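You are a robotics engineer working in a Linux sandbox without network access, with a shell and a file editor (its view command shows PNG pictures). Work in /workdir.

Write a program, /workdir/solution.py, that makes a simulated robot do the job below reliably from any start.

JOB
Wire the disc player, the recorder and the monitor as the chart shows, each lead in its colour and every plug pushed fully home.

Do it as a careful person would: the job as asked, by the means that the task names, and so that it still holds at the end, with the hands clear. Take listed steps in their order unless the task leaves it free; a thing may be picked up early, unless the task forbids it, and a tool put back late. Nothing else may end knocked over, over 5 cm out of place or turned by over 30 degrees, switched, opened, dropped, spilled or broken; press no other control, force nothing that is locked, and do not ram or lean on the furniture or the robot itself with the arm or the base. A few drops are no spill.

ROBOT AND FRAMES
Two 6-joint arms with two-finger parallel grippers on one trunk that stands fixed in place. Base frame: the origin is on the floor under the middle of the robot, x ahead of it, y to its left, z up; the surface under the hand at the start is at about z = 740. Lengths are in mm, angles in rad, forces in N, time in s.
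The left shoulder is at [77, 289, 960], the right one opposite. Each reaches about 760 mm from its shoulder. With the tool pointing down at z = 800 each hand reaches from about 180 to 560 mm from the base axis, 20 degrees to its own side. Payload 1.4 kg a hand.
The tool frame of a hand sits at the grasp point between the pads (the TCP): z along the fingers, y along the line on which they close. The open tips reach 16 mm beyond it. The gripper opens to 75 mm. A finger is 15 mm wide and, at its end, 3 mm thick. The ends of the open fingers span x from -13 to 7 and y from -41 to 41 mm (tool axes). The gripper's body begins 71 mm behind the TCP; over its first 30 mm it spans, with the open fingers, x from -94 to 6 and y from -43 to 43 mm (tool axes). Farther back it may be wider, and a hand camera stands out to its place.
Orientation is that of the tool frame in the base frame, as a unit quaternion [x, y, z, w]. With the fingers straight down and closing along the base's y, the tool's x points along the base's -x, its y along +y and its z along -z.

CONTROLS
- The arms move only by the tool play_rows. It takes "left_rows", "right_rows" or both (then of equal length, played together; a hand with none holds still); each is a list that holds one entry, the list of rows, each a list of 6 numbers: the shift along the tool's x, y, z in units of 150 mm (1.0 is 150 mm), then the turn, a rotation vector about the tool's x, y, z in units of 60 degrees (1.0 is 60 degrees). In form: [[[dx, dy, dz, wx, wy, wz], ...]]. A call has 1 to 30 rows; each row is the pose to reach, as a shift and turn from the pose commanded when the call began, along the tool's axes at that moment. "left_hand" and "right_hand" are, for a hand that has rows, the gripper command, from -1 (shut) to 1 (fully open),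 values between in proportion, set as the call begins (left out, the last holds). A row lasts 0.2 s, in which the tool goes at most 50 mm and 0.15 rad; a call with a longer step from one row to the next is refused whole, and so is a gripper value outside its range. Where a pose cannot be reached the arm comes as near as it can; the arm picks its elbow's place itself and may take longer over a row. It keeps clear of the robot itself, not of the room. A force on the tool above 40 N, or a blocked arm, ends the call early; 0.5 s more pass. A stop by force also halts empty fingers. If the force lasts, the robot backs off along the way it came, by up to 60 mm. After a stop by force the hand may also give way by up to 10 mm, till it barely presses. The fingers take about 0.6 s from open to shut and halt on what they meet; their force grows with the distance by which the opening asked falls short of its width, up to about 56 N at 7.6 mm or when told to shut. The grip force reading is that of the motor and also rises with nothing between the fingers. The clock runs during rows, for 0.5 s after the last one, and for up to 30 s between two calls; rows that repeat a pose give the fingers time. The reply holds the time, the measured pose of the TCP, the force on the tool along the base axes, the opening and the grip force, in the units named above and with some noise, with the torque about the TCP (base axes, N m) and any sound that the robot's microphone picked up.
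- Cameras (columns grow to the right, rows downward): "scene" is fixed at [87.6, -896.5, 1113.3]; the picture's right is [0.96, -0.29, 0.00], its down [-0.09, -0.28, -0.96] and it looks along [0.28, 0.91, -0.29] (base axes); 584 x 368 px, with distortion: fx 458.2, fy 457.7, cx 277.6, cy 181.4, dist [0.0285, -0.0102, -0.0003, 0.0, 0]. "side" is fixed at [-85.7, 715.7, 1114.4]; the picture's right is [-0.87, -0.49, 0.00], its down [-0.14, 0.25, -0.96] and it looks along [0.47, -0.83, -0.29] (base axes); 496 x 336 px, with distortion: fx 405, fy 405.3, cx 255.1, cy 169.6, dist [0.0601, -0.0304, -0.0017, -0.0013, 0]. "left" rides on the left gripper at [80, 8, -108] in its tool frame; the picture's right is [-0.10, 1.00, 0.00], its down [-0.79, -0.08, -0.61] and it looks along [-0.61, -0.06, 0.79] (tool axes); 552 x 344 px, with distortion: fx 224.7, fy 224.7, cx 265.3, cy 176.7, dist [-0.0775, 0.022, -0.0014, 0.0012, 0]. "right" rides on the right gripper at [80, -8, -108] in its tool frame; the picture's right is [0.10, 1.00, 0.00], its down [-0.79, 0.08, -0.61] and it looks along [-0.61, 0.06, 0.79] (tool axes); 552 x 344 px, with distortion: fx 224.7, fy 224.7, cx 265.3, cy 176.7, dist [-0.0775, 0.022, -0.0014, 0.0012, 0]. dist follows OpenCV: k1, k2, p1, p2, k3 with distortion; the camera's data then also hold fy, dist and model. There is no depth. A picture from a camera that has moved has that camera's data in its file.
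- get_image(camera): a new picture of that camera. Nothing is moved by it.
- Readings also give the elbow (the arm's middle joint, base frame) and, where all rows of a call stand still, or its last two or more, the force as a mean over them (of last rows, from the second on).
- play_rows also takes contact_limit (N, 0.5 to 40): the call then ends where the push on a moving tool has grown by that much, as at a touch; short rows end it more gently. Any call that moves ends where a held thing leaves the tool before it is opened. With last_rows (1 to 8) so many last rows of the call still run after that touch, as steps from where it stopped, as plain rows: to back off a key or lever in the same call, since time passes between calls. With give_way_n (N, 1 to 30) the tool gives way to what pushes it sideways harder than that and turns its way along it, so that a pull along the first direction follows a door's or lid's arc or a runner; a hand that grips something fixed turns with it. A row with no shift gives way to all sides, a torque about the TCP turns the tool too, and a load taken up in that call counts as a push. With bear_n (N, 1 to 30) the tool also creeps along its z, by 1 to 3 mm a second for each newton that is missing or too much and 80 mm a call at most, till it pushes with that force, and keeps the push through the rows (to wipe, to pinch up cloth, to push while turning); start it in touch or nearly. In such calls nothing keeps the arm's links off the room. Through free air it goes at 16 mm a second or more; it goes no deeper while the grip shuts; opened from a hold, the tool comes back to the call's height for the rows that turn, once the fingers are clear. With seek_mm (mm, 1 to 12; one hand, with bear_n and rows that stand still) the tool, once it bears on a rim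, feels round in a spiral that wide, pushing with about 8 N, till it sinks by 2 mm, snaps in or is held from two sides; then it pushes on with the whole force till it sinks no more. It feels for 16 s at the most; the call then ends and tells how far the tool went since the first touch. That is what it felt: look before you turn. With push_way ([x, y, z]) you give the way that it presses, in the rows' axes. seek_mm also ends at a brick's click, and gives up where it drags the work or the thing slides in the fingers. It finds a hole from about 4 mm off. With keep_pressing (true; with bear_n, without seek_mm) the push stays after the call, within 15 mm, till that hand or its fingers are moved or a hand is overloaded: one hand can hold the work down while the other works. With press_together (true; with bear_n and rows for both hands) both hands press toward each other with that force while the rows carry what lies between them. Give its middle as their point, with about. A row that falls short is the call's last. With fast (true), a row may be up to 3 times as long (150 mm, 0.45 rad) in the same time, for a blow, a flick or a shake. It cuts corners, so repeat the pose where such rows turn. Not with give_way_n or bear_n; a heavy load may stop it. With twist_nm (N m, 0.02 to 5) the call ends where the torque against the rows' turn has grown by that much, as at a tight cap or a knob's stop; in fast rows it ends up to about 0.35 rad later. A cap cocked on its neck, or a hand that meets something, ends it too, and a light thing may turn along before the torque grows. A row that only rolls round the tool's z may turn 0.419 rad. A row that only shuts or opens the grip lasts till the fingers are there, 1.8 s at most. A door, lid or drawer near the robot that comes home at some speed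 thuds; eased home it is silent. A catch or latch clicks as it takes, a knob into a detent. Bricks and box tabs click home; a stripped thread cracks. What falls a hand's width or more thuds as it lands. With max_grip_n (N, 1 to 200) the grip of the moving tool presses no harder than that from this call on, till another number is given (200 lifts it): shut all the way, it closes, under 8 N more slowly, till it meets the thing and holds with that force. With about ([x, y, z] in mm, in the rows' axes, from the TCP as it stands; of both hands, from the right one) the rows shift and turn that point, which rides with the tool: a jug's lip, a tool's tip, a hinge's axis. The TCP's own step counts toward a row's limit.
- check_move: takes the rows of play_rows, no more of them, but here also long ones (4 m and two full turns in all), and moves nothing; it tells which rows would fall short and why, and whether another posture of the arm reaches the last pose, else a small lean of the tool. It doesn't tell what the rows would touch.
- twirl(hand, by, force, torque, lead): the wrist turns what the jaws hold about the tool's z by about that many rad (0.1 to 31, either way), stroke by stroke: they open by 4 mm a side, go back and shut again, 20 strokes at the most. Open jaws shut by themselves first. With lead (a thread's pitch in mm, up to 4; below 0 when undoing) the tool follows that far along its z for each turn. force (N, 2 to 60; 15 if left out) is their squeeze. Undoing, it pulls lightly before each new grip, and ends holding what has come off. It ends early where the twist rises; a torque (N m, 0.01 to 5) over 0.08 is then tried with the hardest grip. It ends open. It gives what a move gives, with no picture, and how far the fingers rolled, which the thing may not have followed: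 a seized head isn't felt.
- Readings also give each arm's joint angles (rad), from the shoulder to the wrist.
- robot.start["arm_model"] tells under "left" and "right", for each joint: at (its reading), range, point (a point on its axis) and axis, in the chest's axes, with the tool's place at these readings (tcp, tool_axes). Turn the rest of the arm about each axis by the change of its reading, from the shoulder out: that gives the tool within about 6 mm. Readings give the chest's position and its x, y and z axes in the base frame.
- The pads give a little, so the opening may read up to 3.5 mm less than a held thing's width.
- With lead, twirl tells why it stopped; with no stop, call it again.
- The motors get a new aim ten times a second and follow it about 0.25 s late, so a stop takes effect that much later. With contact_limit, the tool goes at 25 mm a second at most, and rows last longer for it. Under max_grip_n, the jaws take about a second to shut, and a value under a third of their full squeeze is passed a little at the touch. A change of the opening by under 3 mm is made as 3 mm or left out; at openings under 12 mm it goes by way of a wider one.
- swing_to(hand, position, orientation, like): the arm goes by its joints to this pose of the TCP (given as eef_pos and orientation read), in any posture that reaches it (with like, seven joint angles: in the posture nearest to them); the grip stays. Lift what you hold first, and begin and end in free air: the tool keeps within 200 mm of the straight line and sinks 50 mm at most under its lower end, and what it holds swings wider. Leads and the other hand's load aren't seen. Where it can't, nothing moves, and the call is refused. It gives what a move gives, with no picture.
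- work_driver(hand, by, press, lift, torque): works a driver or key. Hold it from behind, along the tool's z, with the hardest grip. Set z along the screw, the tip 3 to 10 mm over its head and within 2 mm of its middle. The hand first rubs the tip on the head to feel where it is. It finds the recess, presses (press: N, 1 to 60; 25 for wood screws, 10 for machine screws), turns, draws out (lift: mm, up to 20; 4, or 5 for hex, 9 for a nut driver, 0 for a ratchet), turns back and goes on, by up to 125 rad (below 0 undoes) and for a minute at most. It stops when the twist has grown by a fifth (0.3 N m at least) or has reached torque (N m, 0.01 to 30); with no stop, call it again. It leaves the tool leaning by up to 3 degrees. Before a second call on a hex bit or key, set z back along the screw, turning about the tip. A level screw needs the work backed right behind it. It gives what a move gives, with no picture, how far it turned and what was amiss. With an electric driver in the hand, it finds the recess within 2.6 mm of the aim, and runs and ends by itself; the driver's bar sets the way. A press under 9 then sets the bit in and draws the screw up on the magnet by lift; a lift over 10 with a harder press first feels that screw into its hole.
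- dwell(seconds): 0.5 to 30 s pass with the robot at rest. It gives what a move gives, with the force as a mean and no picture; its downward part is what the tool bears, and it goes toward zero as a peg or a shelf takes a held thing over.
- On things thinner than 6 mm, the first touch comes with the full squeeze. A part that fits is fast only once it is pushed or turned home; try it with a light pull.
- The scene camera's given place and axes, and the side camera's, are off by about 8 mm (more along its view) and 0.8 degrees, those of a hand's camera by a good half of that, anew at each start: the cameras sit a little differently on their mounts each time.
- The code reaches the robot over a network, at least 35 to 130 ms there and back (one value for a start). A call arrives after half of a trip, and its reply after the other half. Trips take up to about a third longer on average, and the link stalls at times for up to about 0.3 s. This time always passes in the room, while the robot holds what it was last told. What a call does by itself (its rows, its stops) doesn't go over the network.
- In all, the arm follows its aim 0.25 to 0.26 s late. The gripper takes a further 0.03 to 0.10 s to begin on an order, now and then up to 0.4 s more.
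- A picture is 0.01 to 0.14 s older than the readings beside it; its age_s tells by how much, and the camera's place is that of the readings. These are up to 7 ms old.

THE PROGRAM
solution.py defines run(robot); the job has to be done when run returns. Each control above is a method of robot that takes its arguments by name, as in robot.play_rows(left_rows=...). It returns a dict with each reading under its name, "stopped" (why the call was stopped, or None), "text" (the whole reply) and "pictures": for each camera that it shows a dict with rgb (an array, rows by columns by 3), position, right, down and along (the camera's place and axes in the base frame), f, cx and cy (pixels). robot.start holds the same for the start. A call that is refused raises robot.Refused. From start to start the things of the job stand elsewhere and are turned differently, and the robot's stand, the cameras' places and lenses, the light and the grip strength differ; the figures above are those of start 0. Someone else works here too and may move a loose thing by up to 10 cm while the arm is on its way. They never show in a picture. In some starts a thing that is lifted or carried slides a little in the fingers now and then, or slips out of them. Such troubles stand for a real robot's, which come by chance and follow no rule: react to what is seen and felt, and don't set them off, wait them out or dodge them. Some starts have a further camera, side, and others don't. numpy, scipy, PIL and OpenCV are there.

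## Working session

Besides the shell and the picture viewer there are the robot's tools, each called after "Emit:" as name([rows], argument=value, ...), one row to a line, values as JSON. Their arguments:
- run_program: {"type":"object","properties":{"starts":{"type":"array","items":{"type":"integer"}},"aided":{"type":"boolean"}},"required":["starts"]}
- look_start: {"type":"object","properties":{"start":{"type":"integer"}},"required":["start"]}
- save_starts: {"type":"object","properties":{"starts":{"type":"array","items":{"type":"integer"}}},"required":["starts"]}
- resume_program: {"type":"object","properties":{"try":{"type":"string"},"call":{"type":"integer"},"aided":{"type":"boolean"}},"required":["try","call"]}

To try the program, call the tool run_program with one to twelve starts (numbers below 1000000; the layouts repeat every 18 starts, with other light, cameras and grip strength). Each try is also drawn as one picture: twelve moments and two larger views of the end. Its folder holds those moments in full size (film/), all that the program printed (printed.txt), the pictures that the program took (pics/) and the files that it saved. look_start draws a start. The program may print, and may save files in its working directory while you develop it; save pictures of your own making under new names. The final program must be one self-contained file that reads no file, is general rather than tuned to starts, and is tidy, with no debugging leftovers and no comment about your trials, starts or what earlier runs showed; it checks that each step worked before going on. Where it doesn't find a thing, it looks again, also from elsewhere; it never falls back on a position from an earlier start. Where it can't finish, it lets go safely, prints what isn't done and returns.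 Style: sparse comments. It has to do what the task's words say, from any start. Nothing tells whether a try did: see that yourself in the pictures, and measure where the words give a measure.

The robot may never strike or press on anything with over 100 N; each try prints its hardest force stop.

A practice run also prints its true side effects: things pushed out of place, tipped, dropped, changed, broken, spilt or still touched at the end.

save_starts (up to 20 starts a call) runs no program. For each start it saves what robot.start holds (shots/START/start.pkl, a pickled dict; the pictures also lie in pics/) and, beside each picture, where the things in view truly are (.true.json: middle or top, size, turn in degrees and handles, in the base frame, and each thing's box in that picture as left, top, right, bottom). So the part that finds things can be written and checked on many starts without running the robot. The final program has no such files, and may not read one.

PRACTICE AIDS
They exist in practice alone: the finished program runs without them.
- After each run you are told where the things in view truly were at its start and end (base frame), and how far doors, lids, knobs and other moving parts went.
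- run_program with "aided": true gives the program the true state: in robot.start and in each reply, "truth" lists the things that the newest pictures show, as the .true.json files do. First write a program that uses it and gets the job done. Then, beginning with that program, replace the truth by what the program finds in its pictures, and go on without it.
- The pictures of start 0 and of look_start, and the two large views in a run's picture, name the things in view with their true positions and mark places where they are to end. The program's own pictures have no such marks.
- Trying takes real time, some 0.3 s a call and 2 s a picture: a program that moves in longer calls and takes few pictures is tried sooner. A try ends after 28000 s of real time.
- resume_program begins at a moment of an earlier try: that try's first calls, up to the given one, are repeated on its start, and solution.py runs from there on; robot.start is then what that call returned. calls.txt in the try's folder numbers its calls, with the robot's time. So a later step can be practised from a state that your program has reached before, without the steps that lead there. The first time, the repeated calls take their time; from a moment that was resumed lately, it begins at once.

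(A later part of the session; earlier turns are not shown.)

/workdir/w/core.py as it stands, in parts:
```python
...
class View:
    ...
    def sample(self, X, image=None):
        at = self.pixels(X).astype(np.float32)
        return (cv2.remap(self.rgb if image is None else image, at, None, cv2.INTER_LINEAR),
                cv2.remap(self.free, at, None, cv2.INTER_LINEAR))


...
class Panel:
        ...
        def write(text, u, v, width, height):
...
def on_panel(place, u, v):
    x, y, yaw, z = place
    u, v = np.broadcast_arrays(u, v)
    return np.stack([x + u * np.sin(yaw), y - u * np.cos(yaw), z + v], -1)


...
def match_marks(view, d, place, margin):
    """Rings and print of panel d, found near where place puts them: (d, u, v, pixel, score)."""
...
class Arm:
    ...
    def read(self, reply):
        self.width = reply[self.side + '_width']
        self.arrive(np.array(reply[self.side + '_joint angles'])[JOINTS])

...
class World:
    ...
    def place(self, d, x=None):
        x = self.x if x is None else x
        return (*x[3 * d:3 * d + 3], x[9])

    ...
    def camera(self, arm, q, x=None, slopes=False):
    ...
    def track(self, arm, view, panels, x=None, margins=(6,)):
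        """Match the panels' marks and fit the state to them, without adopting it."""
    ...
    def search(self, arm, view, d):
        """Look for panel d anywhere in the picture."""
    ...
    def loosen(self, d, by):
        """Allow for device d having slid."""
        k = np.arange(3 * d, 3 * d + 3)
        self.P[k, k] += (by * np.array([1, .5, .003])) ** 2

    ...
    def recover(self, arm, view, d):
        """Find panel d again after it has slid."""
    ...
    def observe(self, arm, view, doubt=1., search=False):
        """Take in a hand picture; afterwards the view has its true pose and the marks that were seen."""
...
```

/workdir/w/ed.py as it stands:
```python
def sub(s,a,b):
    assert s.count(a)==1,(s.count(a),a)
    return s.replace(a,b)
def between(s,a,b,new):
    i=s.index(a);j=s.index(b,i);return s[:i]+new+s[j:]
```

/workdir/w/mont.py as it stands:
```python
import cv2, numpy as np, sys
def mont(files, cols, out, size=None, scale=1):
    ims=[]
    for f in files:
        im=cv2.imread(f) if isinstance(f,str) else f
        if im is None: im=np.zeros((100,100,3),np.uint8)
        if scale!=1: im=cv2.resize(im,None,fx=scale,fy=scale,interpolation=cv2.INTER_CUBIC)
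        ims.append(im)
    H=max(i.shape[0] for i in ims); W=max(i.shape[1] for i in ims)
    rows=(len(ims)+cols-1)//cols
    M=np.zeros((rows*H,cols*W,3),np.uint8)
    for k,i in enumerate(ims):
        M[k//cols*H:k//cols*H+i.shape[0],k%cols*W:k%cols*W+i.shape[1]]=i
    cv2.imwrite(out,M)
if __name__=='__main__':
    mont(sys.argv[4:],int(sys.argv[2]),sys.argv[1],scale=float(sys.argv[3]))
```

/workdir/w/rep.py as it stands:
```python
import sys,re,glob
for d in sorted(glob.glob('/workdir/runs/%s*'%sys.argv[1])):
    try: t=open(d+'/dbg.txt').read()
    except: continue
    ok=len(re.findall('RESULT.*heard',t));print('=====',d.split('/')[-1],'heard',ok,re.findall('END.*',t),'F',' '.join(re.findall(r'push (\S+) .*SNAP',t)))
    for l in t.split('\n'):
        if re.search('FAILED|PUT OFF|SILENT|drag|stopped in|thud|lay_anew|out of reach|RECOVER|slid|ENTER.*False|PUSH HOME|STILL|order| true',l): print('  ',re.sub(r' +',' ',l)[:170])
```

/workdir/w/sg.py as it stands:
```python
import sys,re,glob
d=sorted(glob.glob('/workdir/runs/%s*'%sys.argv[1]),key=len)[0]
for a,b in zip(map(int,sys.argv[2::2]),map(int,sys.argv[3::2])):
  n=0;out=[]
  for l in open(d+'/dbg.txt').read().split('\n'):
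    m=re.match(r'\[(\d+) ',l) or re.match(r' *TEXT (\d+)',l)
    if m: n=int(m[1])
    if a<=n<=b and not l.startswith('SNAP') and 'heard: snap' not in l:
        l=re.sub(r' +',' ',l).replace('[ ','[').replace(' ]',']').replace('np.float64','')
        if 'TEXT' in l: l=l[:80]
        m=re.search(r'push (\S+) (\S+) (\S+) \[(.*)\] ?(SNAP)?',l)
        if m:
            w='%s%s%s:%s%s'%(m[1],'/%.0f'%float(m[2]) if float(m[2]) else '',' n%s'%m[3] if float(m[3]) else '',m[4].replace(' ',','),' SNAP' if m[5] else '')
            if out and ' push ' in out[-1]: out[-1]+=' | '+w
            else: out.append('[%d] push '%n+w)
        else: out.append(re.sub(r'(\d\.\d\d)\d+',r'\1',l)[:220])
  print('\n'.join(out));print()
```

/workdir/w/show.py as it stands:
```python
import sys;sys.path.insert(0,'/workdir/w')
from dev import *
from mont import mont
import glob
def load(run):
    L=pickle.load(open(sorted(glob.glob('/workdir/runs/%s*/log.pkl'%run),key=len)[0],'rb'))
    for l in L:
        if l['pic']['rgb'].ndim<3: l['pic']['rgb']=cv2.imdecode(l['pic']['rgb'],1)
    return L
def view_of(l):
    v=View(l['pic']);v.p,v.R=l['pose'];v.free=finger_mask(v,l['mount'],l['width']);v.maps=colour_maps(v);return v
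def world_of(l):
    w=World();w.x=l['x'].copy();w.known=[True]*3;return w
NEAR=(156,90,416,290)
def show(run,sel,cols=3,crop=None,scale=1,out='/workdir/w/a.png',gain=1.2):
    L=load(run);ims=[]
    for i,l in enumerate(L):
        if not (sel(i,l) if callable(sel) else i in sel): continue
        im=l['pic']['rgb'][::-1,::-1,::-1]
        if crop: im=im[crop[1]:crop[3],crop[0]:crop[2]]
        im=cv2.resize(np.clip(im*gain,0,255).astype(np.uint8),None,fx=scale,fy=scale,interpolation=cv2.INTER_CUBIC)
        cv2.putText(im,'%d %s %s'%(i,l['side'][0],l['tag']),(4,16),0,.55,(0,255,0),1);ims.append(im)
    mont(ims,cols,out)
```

Emit:
run_program(starts=[49,50,43,35], aided=true)

```text
start 49: the program ran to its end; ended at 1313 s after 750 calls; force stops 0; side effects: none; picture: runs/050_start49/film.png
truly, at the start (base frame, mm): yellow lead middle [261.0, 393.0, 743.0]; yellow plug middle [370.0, 424.0, 746.0], turned -95.0 degrees; yellow plug middle [363.0, 344.0, 746.0], turned -95.0 degrees; white lead middle [254.0, 123.0, 746.0]; white plug middle [355.0, 165.0, 747.0], turned -88.0 degrees; white plug middle [356.0, 85.0, 747.0], turned -89.0 degrees; red lead middle [332.0, 179.0, 744.0]; red plug middle [427.0, 242.0, 746.0], turned -78.0 degrees; red plug middle [441.0, 165.0, 746.0], turned -75.0 degrees; black lead middle [334.0, 88.0, 744.0]; black plug middle [441.0, 77.0, 746.0], turned -114.0 degrees; black plug middle [404.0, 8.0, 746.0], turned -118.0 degrees; yellow lead middle [295.0, -242.0, 743.0]; yellow plug middle [407.0, -250.0, 746.0], turned -115.0 degrees; yellow plug middle [373.0, -323.0, 746.0], turned -115.0 degrees; white lead middle [314.0, -117.0, 743.0]
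truly, at the end (base frame, mm): yellow lead middle [407.0, 295.0, 763.0]; yellow plug middle [522.0, 366.0, 785.0], turned -79.0 degrees; yellow plug middle [487.0, 218.0, 785.0], turned -90.0 degrees; white lead middle [416.0, 260.0, 763.0]; white plug middle [529.0, 327.0, 785.0], turned -79.0 degrees; white plug middle [487.0, 178.0, 785.0], turned -90.0 degrees; red lead middle [424.0, 48.0, 771.0]; red plug middle [364.0, 71.0, 747.0], turned -42.0 degrees; red plug middle [488.0, 137.0, 785.0], turned -88.0 degrees; black lead middle [419.0, -65.0, 777.0]; black plug middle [487.0, -76.0, 785.0], turned -92.0 degrees; black plug middle [463.0, -174.0, 785.0], turned -95.0 degrees; yellow lead middle [394.0, -97.0, 762.0]; yellow plug middle [489.0, 8.0, 785.0], turned -89.0 degrees; yellow plug middle [465.0, -217.0, 785.0], turned -91.0 degrees; white lead middle [397.0, -139.0, 765.0]
Trying again: the disc player was lost from sight
Trying again: the fingers did not get down beside a red lead
Trying again: the disc player was lost from sight
Trying again: a red lead was missed
Trying again: the fingers did not get down beside a red lead
Trying again: a cable caught
Trying again: a cable caught
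Trying again: a cable caught
Trying again: a cable caught
Trying again: a cable caught
Trying again: a cable caught
Stopped Cap()

start 50: the program ran to its end; ended at 875 s after 523 calls; force stops 0; side effects: none; picture: runs/050_start50/film.png
truly, at the start (base frame, mm): yellow lead middle [286.0, 409.0, 743.0]; yellow plug middle [398.0, 419.0, 746.0], turned -106.0 degrees; yellow plug middle [376.0, 342.0, 746.0], turned -106.0 degrees; white lead middle [334.0, 118.0, 743.0]; white plug middle [436.0, 158.0, 746.0], turned -89.0 degrees; white plug middle [436.0, 78.0, 746.0], turned -89.0 degrees; red lead middle [285.0, 268.0, 743.0]; red plug middle [393.0, 300.0, 746.0], turned -95.0 degrees; red plug middle [387.0, 220.0, 746.0], turned -94.0 degrees; black lead middle [362.0, -3.0, 743.0]; black plug middle [457.0, 46.0, 746.0], turned -84.0 degrees; black plug middle [465.0, -33.0, 746.0], turned -84.0 degrees; yellow lead middle [271.0, -256.0, 743.0]; yellow plug middle [364.0, -193.0, 746.0], turned -77.0 degrees; yellow plug middle [382.0, -271.0, 746.0], turned -77.0 degrees; white lead middle [268.0, -35.0, 743.0]
truly, at the end (base frame, mm): yellow lead middle [413.0, 329.0, 765.0]; yellow plug middle [501.0, 390.0, 785.0], turned -87.0 degrees; yellow plug middle [496.0, 221.0, 785.0], turned -89.0 degrees; white lead middle [407.0, 263.0, 767.0]; white plug middle [504.0, 350.0, 785.0], turned -86.0 degrees; white plug middle [496.0, 181.0, 785.0], turned -89.0 degrees; red lead middle [417.0, 251.0, 768.0]; red plug middle [507.0, 311.0, 785.0], turned -86.0 degrees; red plug middle [497.0, 141.0, 785.0], turned -89.0 degrees; black lead middle [437.0, -139.0, 764.0]; black plug middle [534.0, -175.0, 785.0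], turned -91.0 degrees; black plug middle [497.0, -74.0, 785.0], turned -89.0 degrees; yellow lead middle [432.0, -108.0, 770.0]; yellow plug middle [499.0, 11.0, 785.0], turned -88.0 degrees; yellow plug middle [536.0, -217.0, 785.0], turned -91.0 degrees; white lead middle [439.0, -148.0, 766.0]
Trying again: a yellow plug sat askew in the fingers
Trying again: a cable lay beside a yellow plug

start 43: the program ran to its end; ended at 1234 s after 682 calls; force stops 0; side effects: none; picture: runs/050_start43/film.png
truly, at the start (base frame, mm): yellow lead middle [327.0, 330.0, 744.0]; yellow plug middle [373.0, 422.0, 746.0], turned -52.0 degrees; yellow plug middle [444.0, 368.0, 746.0], turned -58.0 degrees; white lead middle [260.0, 124.0, 744.0]; white plug middle [371.0, 123.0, 746.0], turned -111.0 degrees; white plug middle [337.0, 49.0, 747.0], turned -111.0 degrees; red lead middle [326.0, 287.0, 744.0]; red plug middle [437.0, 274.0, 747.0], turned -118.0 degrees; red plug middle [401.0, 202.0, 746.0], turned -118.0 degrees; black lead middle [327.0, 77.0, 743.0]; black plug middle [432.0, 60.0, 746.0], turned -121.0 degrees; black plug middle [392.0, -8.0, 746.0], turned -121.0 degrees; yellow lead middle [265.0, -322.0, 743.0]; yellow plug middle [356.0, -255.0, 746.0], turned -74.0 degrees; yellow plug middle [377.0, -332.0, 746.0], turned -74.0 degrees; white lead middle [268.0, -198.0, 743.0]
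truly, at the end (base frame, mm): yellow lead middle [390.0, 256.0, 763.0]; yellow plug middle [485.0, 336.0, 785.0], turned -84.0 degrees; yellow plug middle [486.0, 170.0, 785.0], turned -90.0 degrees; white lead middle [405.0, 201.0, 756.0]; white plug middle [489.0, 296.0, 785.0], turned -85.0 degrees; white plug middle [486.0, 130.0, 785.0], turned -90.0 degrees; red lead middle [402.0, 189.0, 761.0]; red plug middle [493.0, 257.0, 785.0], turned -86.0 degrees; red plug middle [486.0, 90.0, 785.0], turned -90.0 degrees; black lead middle [391.0, -168.0, 764.0]; black plug middle [484.0, -125.0, 785.0], turned -90.0 degrees; black plug middle [489.0, -224.0, 785.0], turned -105.0 degrees; yellow lead middle [394.0, -144.0, 769.0]; yellow plug middle [485.0, -40.0, 785.0], turned -89.0 degrees; yellow plug middle [480.0, -265.0, 785.0], turned -106.0 degrees; white lead middle [396.0, -182.0, 765.0]
Trying again: a cable lay beside a white plug
Trying again: a cable caught
Trying again: a cable lay beside a red plug
Trying again: a cable caught
Trying again: a cable caught
Trying again: the fingers did not get down beside a red lead
Trying again: a cable lay beside a yellow plug
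Trying again: a yellow plug had moved
Trying again: a yellow plug had moved
Trying again: a yellow plug had moved
Trying again: the fingers did not get down beside a red lead
Trying again: the fingers did not get down beside a red lead

start 35: the program ran to its end; ended at 894 s after 504 calls; force stops 0; side effects: none; picture: runs/050_start35/film.png
truly, at the start (base frame, mm): yellow lead middle [295.0, 300.0, 743.0]; yellow plug middle [407.0, 308.0, 746.0], turned -107.0 degrees; yellow plug middle [383.0, 232.0, 746.0], turned -107.0 degrees; white lead middle [289.0, 11.0, 743.0]; white plug middle [398.0, 15.0, 746.0], turned -109.0 degrees; white plug middle [372.0, -60.0, 746.0], turned -109.0 degrees; red lead middle [287.0, 182.0, 743.0]; red plug middle [399.0, 175.0, 746.0], turned -114.0 degrees; red plug middle [367.0, 102.0, 746.0], turned -114.0 degrees; black lead middle [306.0, -138.0, 743.0]; black plug middle [408.0, -106.0, 746.0], turned -94.0 degrees; black plug middle [402.0, -186.0, 746.0], turned -94.0 degrees; yellow lead middle [254.0, -459.0, 744.0]; yellow plug middle [327.0, -373.0, 747.0], turned -61.0 degrees; yellow plug middle [365.0, -444.0, 746.0], turned -62.0 degrees; white lead middle [320.0, -377.0, 743.0]
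truly, at the end (base frame, mm): yellow lead middle [368.0, 164.0, 764.0]; yellow plug middle [486.0, 240.0, 785.0], turned -90.0 degrees; yellow plug middle [436.0, 69.0, 785.0], turned -89.0 degrees; white lead middle [376.0, 107.0, 766.0]; white plug middle [486.0, 200.0, 785.0], turned -90.0 degrees; white plug middle [438.0, 29.0, 785.0], turned -88.0 degrees; red lead middle [371.0, 90.0, 765.0]; red plug middle [486.0, 160.0, 785.0], turned -90.0 degrees; red plug middle [438.0, -11.0, 785.0], turned -89.0 degrees; black lead middle [370.0, -290.0, 762.0]; black plug middle [442.0, -226.0, 784.0], turned -89.0 degrees; black plug middle [484.0, -325.0, 785.0], turned -90.0 degrees; yellow lead middle [378.0, -257.0, 771.0]; yellow plug middle [443.0, -141.0, 785.0], turned -88.0 degrees; yellow plug middle [486.0, -367.0, 785.0], turned -91.0 degrees; white lead middle [386.0, -302.0, 769.0]
Trying again: a cable caught
Trying again: a cable caught
Trying again: a black plug had moved
```

```bash
cd /workdir/w && python3 rep.py 050 | cut -c1-190
```

```text
===== 050_start35 heard 12 ['END t 1267 calls 504'] F 11 11 9 9 9 13 11 11 9 13 11 9
   [26 #11] order [('white', 0), ('red', 0), ('yellow', 0), ('black', 1), ('yellow', 1), ('white', 1)] 3.7283778589319834 [('white', 1, 'under', 'yellow', 1, 1.0)]
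   [96 #25] order [('red', 0), ('yellow', 0), ('black', 1), ('yellow', 1), ('white', 1)] 2.054819165559118 [('white', 1, 'under', 'yellow', 1, 1.0)]
   [112 #28] FAILED a cable caught
   [165 #38] FAILED a cable caught
   [174 #39] next lay_anew <red 394 72 -30° w2.85> <red 355 96 -35° w0.00> left [ 0. 28.] (<red 372 137 -80° w0.00>, <red 383 93 -74° w0.00>)
   [183 #39] STILL HELD 0.7
   [221 #46] order [('yellow', 0), ('black', 1), ('yellow', 1), ('white', 1)] 2.082812113873767 [('white', 1, 'under', 'yellow', 1, 1.0)]
   [287 #60] order [('black', 1), ('yellow', 1), ('white', 1)] 2.0910815226059296 [('white', 1, 'under', 'yellow', 1, 1.0)]
   [294 #63] FAILED a black plug had moved
   [323 #69] drag [ 7.3 -0.8 -1.9]
   [354 #76] drag [ 0.5 -0.2 -2. ]
   [355 #76] true [435.0, -227.0, 784.0] tilt 0 yaw 2.0
   [362 #77] order [('yellow', 1), ('white', 1)] 0.891502085420331 [('white', 1, 'under', 'yellow', 1, 1.0)]
   [428 #91] order [('white', 1)] 0 []
===== 050_start43 heard 12 ['END t 1806 calls 682'] F 11 11 11 13 13 13 9 11 13 13 11 15
   [26 #11] order [('white', 1), ('white', 0), ('yellow', 0), ('black', 1), ('red', 0), ('yellow', 1)] 5.002429774843311 [('red', 0, 'under', 'yellow', 0, 0.8), ('yellow', 0
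   [86 #25] order [('white', 0), ('black', 1), ('red', 0), ('yellow', 0), ('yellow', 1)] 3.583450139925219 [('red', 0, 'under', 'yellow', 0, 0.8), ('yellow', 0, 'under', 're
   [116 #31] drag [ 1.9 0.3 -1.1]
   [117 #31] true [471.0, 301.0, 784.0] tilt -1 yaw 4.0
   [131 #35] FAILED a cable lay beside a white plug
   [136 #36] next lay_anew <white 328 103 -74° w2.62> <white 315 157 -74° w0.00> left [ 0. 28.] (<white 362 222 -110° w0.00>, <white 341 170 -110° w0.00>)
   [171 #42] drag [-0.5 -0.5 0.3]
   [172 #42] true [473.0, 130.0, 785.0] tilt -3 yaw -1.0
   [180 #43] order [('black', 1), ('red', 0), ('yellow', 0), ('yellow', 1)] 0.8020411133766174 [('red', 0, 'under', 'yellow', 0, 0.3), ('yellow', 0, 'under', 'red', 0, 0.5)]
   [210 #49] drag [ 0.3 -0.6 -1.4]
   [211 #49] true [481.0, -222.0, 784.0] tilt -1 yaw -15.0
   [245 #56] drag [-0.2 -1.9 -1.9]
   [246 #56] true [475.0, -125.0, 784.0] tilt -1 yaw 0.0
   [254 #57] order [('red', 0), ('yellow', 0), ('yellow', 1)] 0.0 [('yellow', 0, 'under', 'red', 0, 0.6)]
   [288 #65] next lay_anew <red 460 296 14° w2.09> <red 417 283 23° w0.00> left [ 0. 28.] (<red 430 204 86° w0.00>, <red 438 249 78° w0.00>)
   [294 #65] FAILED a cable caught
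   [305 #68] FAILED a cable lay beside a red plug
   [310 #69] next lay_anew <red 430 313 65° w2.09> <red 403 265 34° w0.00> left [ 0. 28.] (<red 396 185 52° w0.00>, <red 407 239 83° w0.00>)
   [316 #69] FAILED a cable caught
   [321 #70] next lay_anew <red 427 291 67° w2.09> <red 410 248 58° w0.00> left [ 0. 28.] (<red 401 169 70° w0.00>, <red 409 214 79° w0.00>)
   [326 #70] FAILED a cable caught
   [331 #71] next lay_anew <red 431 296 65° w2.09> False left [180. 0.] (<red 336 117 40° w0.00>, <red 336 117 40° w0.00>)
   [362 #76] FAILED the fingers did not get down beside a red lead
   [367 #77] next lay_anew <red 432 122 20° w2.09> <red 390 120 -43° w0.00> left [ 0. 28.] (<red 352 95 -23° w0.00>, <red 392 111 40° w0.00>)
   [376 #77] order [('yellow', 0), ('yellow', 1)] 0.0 []
   [413 #87] FAILED a cable lay beside a yellow plug
   [418 #88] next lay_anew <yellow 405 187 -20° w1.46> <yellow 313 252 -58° w0.00> left [ 0. 28.] (<yellow 303 332 -80° w0.00>, <yellow 364 236 -43° w0.00>)
   [436 #91] FAILED a yellow plug had moved
   [447 #94] FAILED a yellow plug had moved
   [458 #97] FAILED a yellow plug had moved
   [463 #98] next lay_anew <yellow 363 226 -48° w1.46> <yellow 311 294 -54° w0.00> left [0. 0.] (<yellow 341 405 -90° w0.00>, <yellow 342 319 -84° w0.00>)
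   [500 #104] drag [6.8 0.7 0.4]
   [501 #104] true [480.0, 170.0, 785.0] tilt -1 yaw 0.0
   [509 #105] order [('yellow', 1)] 0 []
   [588 #124] order [('red', 0)] 0 []
   [597 #127] FAILED the fingers did not get down beside a red lead
   [611 #131] FAILED the fingers did not get down beside a red lead
   [616 #132] next lay_anew <red 418 126 129° w2.09> False left [180. 28.] (<red 367 57 80° w0.00>, <red 367 57 80° w0.00>)
===== 050_start49 heard 11 ['END t 2118 calls 751'] F 11 9 13 11 11 9 13 9 13 13 11
   [26 #11] order [('white', 0), ('yellow', 1), ('white', 1), ('black', 1), ('red', 0), ('yellow', 0)] 4.191974866433106 [('red', 0, 'under', 'white', 0, 1.0), ('red', 0, 'u
   [56 #17] drag [9.4 1.1 0.4]
   [92 #25] order [('red', 0), ('yellow', 0), ('yellow', 1), ('white', 1), ('black', 1)] 1.2423914043743975 [('black', 1, 'under', 'red', 0, 0.3)]
   [116 #31] drag [ 0.9 -0.3 -10.6]
   [117 #31] true [485.0, 306.0, 775.0] tilt -1 yaw 4.0
   [117 #31] ENTER red (0, 'RIGHT OUT') (0, 0) 0.2 False
   [127 #33] drag [ 7.9 0.1 -1.9]
   [128 #33] true [492.0, 307.0, 785.0] tilt 0 yaw 4.0
   [132 #34] slid 0.1 [ 21.1 -11.5 -0. ]
   [148 #37] FAILED the disc player was lost from sight
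   [155 #38] RECOVER 0 True (np.float64(536.189729940789), np.float64(352.1805116368315), np.float64(0.07043988403148906), np.float64(785.301799792726))
   [155 #38] RECOVER 1 True (np.float64(508.35281679731014), np.float64(193.3990543426339), np.float64(-0.05023297428210475), np.float64(785.3034864574638))
   [161 #40] FAILED the fingers did not get down beside a red lead
   [187 #46] drag [ -2.2 -0.6 -10.3]
   [188 #46] true [503.0, 298.0, 777.0] tilt -14 yaw 11.0
   [188 #46] ENTER red (0, 'RIGHT OUT') (0, 0) -3.2 False
   [198 #48] drag [ 4.7 -0.3 0.6]
   [213 #51] FAILED the disc player was lost from sight
   [220 #52] RECOVER 0 False (np.float64(536.3517315356376), np.float64(353.0550092042355), np.float64(0.0701302116503191), np.float64(785.3428906031743))
   [220 #52] next lay_anew <red 471 126 -16° w2.67> <red 427 139 -13° w0.00> left [ 0. 28.] (<red 407 98 30° w0.00>, <red 447 120 28° w0.00>)
   [231 #53] RECOVER 0 True (np.float64(550.9029367838617), np.float64(340.7135336913034), np.float64(0.14613368151890915), np.float64(785.3508243672691))
   [231 #53] RECOVER 1 True (np.float64(508.609899591317), np.float64(193.86452268219634), np.float64(-0.05035296905036321), np.float64(785.3503376364768))
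   [263 #60] next lay_anew <red 466 218 -21° w1.71> <red 422 227 16° w0.00> left [ 0. 28.] (<red 388 197 48° w0.00>, <red 430 213 11° w0.00>)
   [267 #60] FAILED a red lead was missed
   [278 #63] FAILED the fingers did not get down beside a red lead
   [283 #64] next lay_anew <red 480 186 -22° w1.71> <red 436 200 1° w0.00> left [ 0. 28.] (<red 426 243 -34° w0.00>, <red 454 207 -57° w0.00>)
   [292 #64] order [('yellow', 0), ('yellow', 1), ('white', 1), ('black', 1)] 0.6677810656713762 []
   [348 #77] drag [ 5. -0.4 -0.6]
   [355 #78] order [('yellow', 1), ('white', 1), ('black', 1)] 0.29999999999999993 []
   [423 #93] order [('white', 1), ('black', 1)] 0.0 []
   [488 #107] order [('black', 1)] 0 []
   [524 #114] drag [-2. 0.2 -2. ]
   [525 #114] true [454.0, -175.0, 784.0] tilt -1 yaw -2.0
   [562 #121] drag [-2.5 -2. -1.2]
   [563 #121] true [476.0, -75.0, 788.0] tilt -11 yaw 5.0
   [581 #127] order [('red', 0)] 0 []
   [583 #128] next lay_anew <red 342 74 72° w1.71> False left [0. 0.] (<red 375 98 0° w0.00>, <red 375 98 0° w0.00>)
   [614 #133] FAILED a cable caught
   [634 #136] FAILED a cable caught
   [654 #139] FAILED a cable caught
   [674 #142] FAILED a cable caught
   [694 #145] FAILED a cable caught
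   [701 #146] next lay_anew <red 358 129 7° w1.71> False left [ 0. 28.] (<red 374 38 0° w0.00>, <red 374 38 0° w0.00>)
   [735 #151] FAILED a cable caught
===== 050_start50 heard 12 ['END t 1344 calls 523'] F 11 13 9 11 11 11 9 13 15 11 11 11
   [26 #11] order [('red', 0), ('white', 1), ('yellow', 0), ('white', 0), ('black', 1), ('yellow', 1)] 3.559804952585687 [('black', 1, 'under', 'white', 1, 1.0)]
   [87 #25] order [('white', 1), ('yellow', 0), ('white', 0), ('black', 1), ('yellow', 1)] 1.5458797734283558 [('black', 1, 'under', 'white', 1, 1.0)]
   [150 #39] order [('yellow', 0), ('white', 0), ('black', 1), ('yellow', 1)] 0.0 []
   [200 #51] FAILED a yellow plug sat askew in the fingers
   [212 #54] FAILED a cable lay beside a yellow plug
   [217 #55] next lay_anew <yellow 422 282 -20° w2.08> <yellow 380 299 -31° w0.00> left [ 0. 28.] (<yellow 370 378 -79° w0.00>, <yellow 386 335 -68° w0.00>)
   [255 #61] drag [ 6.8 -0.3 0.2]
   [256 #61] true [489.0, 221.0, 786.0] tilt -1 yaw 1.0
   [263 #62] order [('white', 0), ('black', 1), ('yellow', 1)] 0.0 []
   [300 #68] drag [-2.5 -0.9 -9.7]
   [301 #68] true [490.0, 349.0, 774.0] tilt -3 yaw 4.0
   [301 #68] ENTER white (0, 'LEFT OUT') (0, 0) -3.2 False
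   [345 #77] drag [-0.9 0.8 -9.8]
   [346 #77] true [482.0, 182.0, 776.0] tilt -1 yaw 1.0
   [346 #77] ENTER white (1, 'LEFT IN') (0, 0) -1.5 False
   [356 #79] drag [ 4.1 -0.2 -2.7]
   [357 #79] true [485.0, 181.0, 785.0] tilt -1 yaw 0.0
   [365 #80] order [('black', 1), ('yellow', 1)] 0.0 []
   [397 #86] drag [ 1.2 0.1 -1.8]
   [398 #86] true [526.0, -176.0, 784.0] tilt -1 yaw 1.0
   [435 #94] drag [-1.2 -2. -2.6]
   [436 #94] true [489.0, -75.0, 783.0] tilt -1 yaw 1.0
   [443 #95] order [('yellow', 1)] 0 []
   [503 #108] drag [ 0.2 -0.3 -1.6]
   [504 #108] true [523.0, -218.0, 784.0] tilt -1 yaw 0.0
```

```bash
cd /workdir/w && python3 sg.py 050_start49 92 150 161 222 | cut -c1-170; python3 -c "
from show import *
show('050_start49',[25,29,30,31,32,33,34,35,36,37,38,39],3)"
```

```text
[92 #25] order [('red', 0), ('yellow', 0), ('yellow', 1), ('white', 1), ('black', 1)] 1.24 [('black', 1, 'under', 'red', 0, 0.3)]
[92 #25] ==== lead red ((0, 'RIGHT OUT'), (1, 'RIGHT IN')) t 240
[94 #26] refind [<red 455 138 -2° w0.75>, <red 473 221 -3° w0.65>]
[94 #26] next connect <red 473 221 -3° w1.71> False left [0. 28.] ((0, 'RIGHT OUT'),)
[96 #27] seen [<red 472 221 -3° w0.71>]
[96 #27] shift [0. 0. 0.]
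[99 #28] seen [<red 475 221 -4° w0.53>]
[99 #28] fouling 0
[101 #28] held [-1.7 -1. 12.9] 11.8
[107 #29] tip -0.25
[112 #31] aim [-7.4 -0.4 0.5]
[114] push 3:0.4,0.8,-3.1 | 7:0.2,1.3,-3.3
[116 #31] move left [494.3 280.6 789.8] err [-6. -0.5 -3.7]
[116 #31] drag [0.9 -0.3 -10.6]
[117 #31] true [485.0, 306.0, 775.0] tilt -1 yaw 4.0
[117 #31] ENTER red (0, 'RIGHT OUT') (0, 0) 0.2 False
[123 #33] aim [-7.3 0.4 -0.1]
[125] push 3:0.9,0.4,-1.3 | 7:2.8,0.3,-2.7
[127 #33] drag [7.9 0.1 -1.9]
[128 #33] true [492.0, 307.0, 785.0] tilt 0 yaw 4.0
[128 #33] ENTER red (0, 'RIGHT OUT') (0, 2.2) 2.8 True
[129] push 9 n-0.10:8.6,0.3,-1.8 | 11/1 n-0.10:20.4,-8.5,-0.8
[132 #34] slid 0.1 [21.1 -11.5 -0.]
[133] push 13/3 n-0.10:30.2,-11.6,-2. | -1 n-0.10:28.1,-9.7,-0.6 | -3 n-0.10:26.2,-8.8,-0.6 | -5 n-0.10:24.7,-8.2,-1.1 | -7 n-0.10:-34.7,0.7,-29.3
[144 #35] tip -1.0
[148 #37] FAILED the disc player was lost from sight

[161 #40] move left [462.9 130.2 754.9] err [2. -2.4 7.3]
[161 #40] FAILED the fingers did not get down beside a red lead
[166 #41] refind [<red 471 128 -17° w0.66>, <red 475 225 -18° w0.61>]
[166 #41] next connect <red 475 225 -18° w1.71> False left [0. 28.] ((0, 'RIGHT OUT'),)
[168 #42] seen [<red 476 223 -11° w0.70>]
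[168 #42] shift [0. 0. 0.]
[171 #43] seen [<red 473 224 -14° w0.42>]
[171 #43] fouling 2
[173 #43] held [-0.9 -1.3 12.4] 11.5
[178 #44] tip -0.75
[183 #46] aim [-7. 0. -0.5]
[185] push 3:-3.1,-0.2,-3.4 | 7:-3.2,-0.,-4.2
[187 #46] drag [-2.2 -0.6 -10.3]
[188 #46] true [503.0, 298.0, 777.0] tilt -14 yaw 11.0
[188 #46] ENTER red (0, 'RIGHT OUT') (0, 0) -3.2 False
[194 #48] aim [-6.7 -0.4 -0.1]
[196] push 3:3.6,-1.,-0.2 | 7:4.2,0.,0.3
[198 #48] move left [512.6 271.6 793.6] err [-6.4 -0.7 7.1]
[198 #48] drag [4.7 -0.3 0.6]
[198 #48] ENTER red (0, 'RIGHT OUT') (0, 2.2) 4.2 True
[199] push 9 n-0.10:13.1,-6.2,2.8 | 11/1 n-0.10:26.,-11.8,2.7 | -1 n-0.10:25.4,-12.,-1.5 | -3 n-0.10:-2.7,-2.1,-10.5 | -5 n-0.10:-17.7,3.1,-17.6
[209 #49] tip 0.75
[213 #51] FAILED the disc player was lost from sight
[220 #52] RECOVER 0 False ((536.35), (353.05), (0.07), (785.34))
[220 #52] refind [<red 475 228 -24° w0.72>, <red 471 126 -16° w0.70>]
[220 #52] next lay_anew <red 471 126 -16° w2.67> <red 427 139 -13° w0.00> left [0. 28.] (<red 407 98 30° w0.00>, <red 447 120 28° w0.00>)
```

View /workdir/w/a.png

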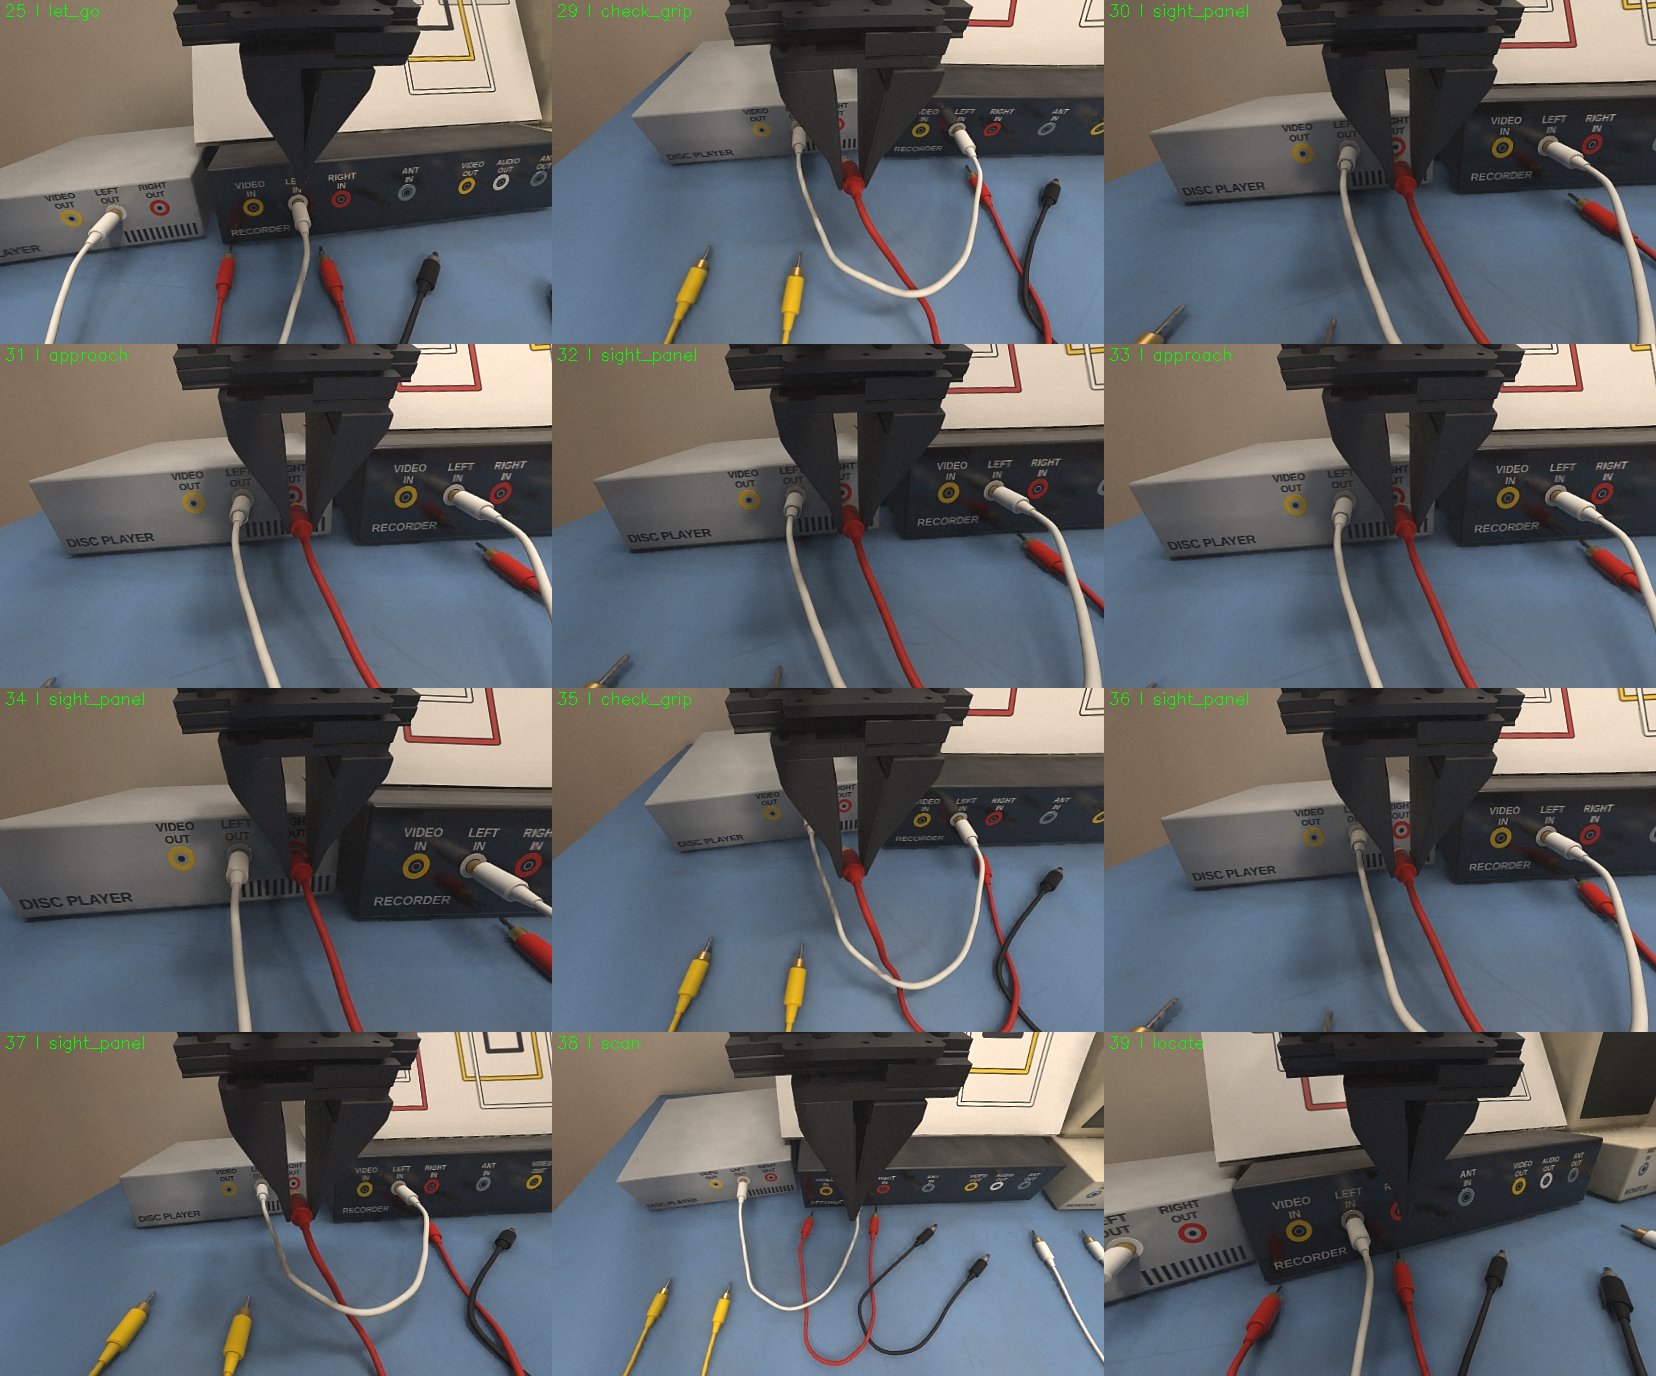

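```bash
cd /workdir/w && cat > t32.py <<'E'
from show import *
from lay import first_state
np.set_printoptions(precision=3)
run='050_start49';L=load(run)
for i in (33,34,35,36,37,38,48,49,50,51,52,53):
    l=L[i];v=view_of(l);w=world_of(l)
    print(i,l['tag'],l['x'][:6],[(m[1],m[2],round(float(m[4]),2)) for m in match_marks(v,0,w.place(0),3)])
E
python3 t32.py; python3 -c "
from show import *
L=load('050_start49')
for i in (12,30,38,53): print([ (t['name'],t['centre'],t.get('yaw')) for t in L[i]['truth'] if 'plug' not in t['name'] and 'lead' not in t['name']], len(L[i]['truth']))"
```

```text
33 approach [524.639 361.192   0.018 508.664 193.74   -0.051] [(0, 0, 0.81), (0, 18, 0.82), (40, 18, 0.83), (-98.1, -28.4, 0.72), (46.7, -28.7, 0.72)]
34 sight_panel [524.516 361.269   0.018 508.587 193.849  -0.051] []
35 check_grip [524.559 361.241   0.018 508.655 193.796  -0.051] []
36 sight_panel [524.527 361.288   0.018 508.653 193.864  -0.051] []
37 sight_panel [524.531 361.265   0.018 508.643 193.837  -0.051] []
38 scan [524.526 361.273   0.018 508.382 193.402  -0.05 ] []
48 approach [536.295 353.173   0.07  508.567 194.589  -0.049] [(0, 0, 0.89), (0, 18, 0.87), (40, 18, 0.79), (-98.1, -28.4, 0.71), (46.7, -28.7, 0.75)]
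49 check_grip [536.398 353.121   0.07  508.697 194.499  -0.049] []
50 sight_panel [536.367 353.234   0.07  508.695 194.637  -0.049] []
51 sight_panel [536.363 353.077   0.07  508.681 194.427  -0.049] []
52 scan [536.352 353.055   0.07  508.465 193.657  -0.05 ] []
53 scan [536.37  353.047   0.07  508.582 193.824  -0.05 ] []
[] 16
[] 16
[] 16
[] 16
```

```bash
cd /workdir/w && python3 - <<'E'
from ed import *
s=open('core.py').read()
s=between(s,'    def recover(self, arm, view, d):','    def observe(','''    def recover(self, arm, view, d):
        """Find panel d again after it has slid."""
        def worth(fit):
            return sum(mark[4] - .65 for mark in fit[2])

        before, best = self.P.copy(), (None, None, [])
        self.loosen(d, 35)
        for shift in ((0, 0, 0), (15, -10, .08), (15, 10, -.08), (35, 0, 0), (-30, 0, 0), (0, 20, 0), (0, -20, 0), (60, 0, 0)):
            x = self.x.copy()
            x[3 * d:3 * d + 3] += shift
            best = max(best, self.track(arm, view, [d], x, (22, 8, 3)), key=worth)
        if worth(best) > .45 and len(best[2]) > 2:
            self.x, self.P, view.marks = best
        elif not self.search(arm, view, d):
            self.P = before
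        view.p, view.R = self.camera(arm, arm.q)
        return self.P is not before

''')
open('core.py','w').write(s)
E
cat > t33.py <<'E'
from show import *
import copy
np.set_printoptions(precision=3)
run='050_start49';L=load(run)
st=pickle.load(open('/workdir/runs/%s/snap_p92.pkl'%run,'rb'))
for i in (33,34,35,36,37,38,48,49,50,51,52,53):
    l=L[i];v=view_of(l);w=copy.deepcopy(st['world']);w.x=l['x'].copy();a=st['arms'][l['side']=='right'];a.q=l['q'];a.play=l['play'];v.marks=[]
    t=time.time();ok=w.recover(a,v,0)
    print(i,l['tag'],ok,w.x[:3],[(m[1],m[2],round(float(m[4]),2)) for m in v.marks],round(time.time()-t,1))
E
python3 t33.py
```

```text
33 approach True [524.191 361.053   0.013] [(0, 0, 0.82), (0, 18, 0.82), (40, 18, 0.83), (-98.1, -28.4, 0.73), (46.7, -28.7, 0.72)] 0.9
34 sight_panel True [531.267 349.28    0.068] [(0, 0, 0.96), (0, 18, 0.78), (40, 18, 0.71), (46.7, -28.7, 0.71)] 0.8
35 check_grip True [536.489 352.488   0.071] [(0, 0, 0.95), (0, 18, 0.9), (-98.1, -28.4, 0.8), (-61.099999999999994, -28.4, 0.71)] 0.7
36 sight_panel False [524.527 361.288   0.018] [] 1.1
37 sight_panel True [536.004 352.636   0.071] [(0, 0, 0.95), (0, 18, 0.9), (-98.1, -28.4, 0.79), (-61.099999999999994, -28.4, 0.7)] 1.0
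38 scan True [536.29  352.184   0.07 ] [(0, 0, 0.87), (0, 18, 0.88), (40, 18, 0.82), (80, 0, 0.83), (80, 18, 0.88), (-98.1, -28.4, 0.8), (-61.099999999999994, -28.4, 0.74), (46.7, -28.7, 0.74), (100.7, -28.7, 0.88)] 1.0
48 approach True [536.076 353.09    0.062] [(0, 0, 0.89), (0, 18, 0.87), (40, 18, 0.8), (-61.099999999999994, -28.4, 0.72), (46.7, -28.7, 0.76)] 0.9
49 check_grip True [551.251 341.037   0.144] [(0, 0, 0.93), (0, 18, 0.85), (-98.1, -28.4, 0.75)] 0.5
50 sight_panel False [536.367 353.234   0.07 ] [] 1.0
51 sight_panel True [551.169 341.152   0.147] [(0, 0, 0.95), (0, 18, 0.88), (-98.1, -28.4, 0.75), (-61.099999999999994, -28.4, 0.72)] 1.0
52 scan True [550.912 340.682   0.146] [(0, 0, 0.88), (0, 18, 0.88), (40, 18, 0.75), (80, 0, 0.8), (80, 18, 0.78), (-98.1, -28.4, 0.83), (-61.099999999999994, -28.4, 0.75)] 0.8
53 scan True [551.007 340.787   0.146] [(0, 0, 0.87), (0, 18, 0.85), (40, 18, 0.79), (80, 0, 0.8), (80, 18, 0.8), (-98.1, -28.4, 0.83), (-61.099999999999994, -28.4, 0.75)] 0.8
```

```bash
cd /workdir/w && cat > t34.py <<'E'
from show import *
run='050_start49';L=load(run)
ims=[]
for d in range(3):
    P=PANELS[d];h,w_=P.image.shape[:2];acc=0;n=1e-9
    for l in L[6:]:
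        if l['tag'] not in('sight_panel','approach','check_grip','let_go','locate') or (d==0 and l['n']>128): continue
        v=view_of(l);w=world_of(l)
        U,V=np.meshgrid(P.corner[0]+(np.arange(w_*2)+.5)/4,P.corner[1]-(np.arange(h*2)+.5)/4)
        X=on_panel(w.place(d),U,V);c,f=v.sample(X);k=(f>.99)*(150/np.linalg.norm(X-v.p,axis=-1))**8
        acc=acc+c*k[...,None];n=n+k
    im=np.vstack([acc/n[...,None]*1.3,cv2.resize(P.image,None,fx=2,fy=2)])[...,::-1]
    ims.append(np.clip(im,0,255).astype(np.uint8))
W=max(i.shape[1] for i in ims)
a=np.hstack([ims[0],ims[2]]);b=np.pad(ims[1],((0,0),(0,a.shape[1]-ims[1].shape[1]),(0,0)))
cv2.imwrite('a.png',np.vstack([a,b]))
E
python3 t34.py
```

```text
(no output)
```

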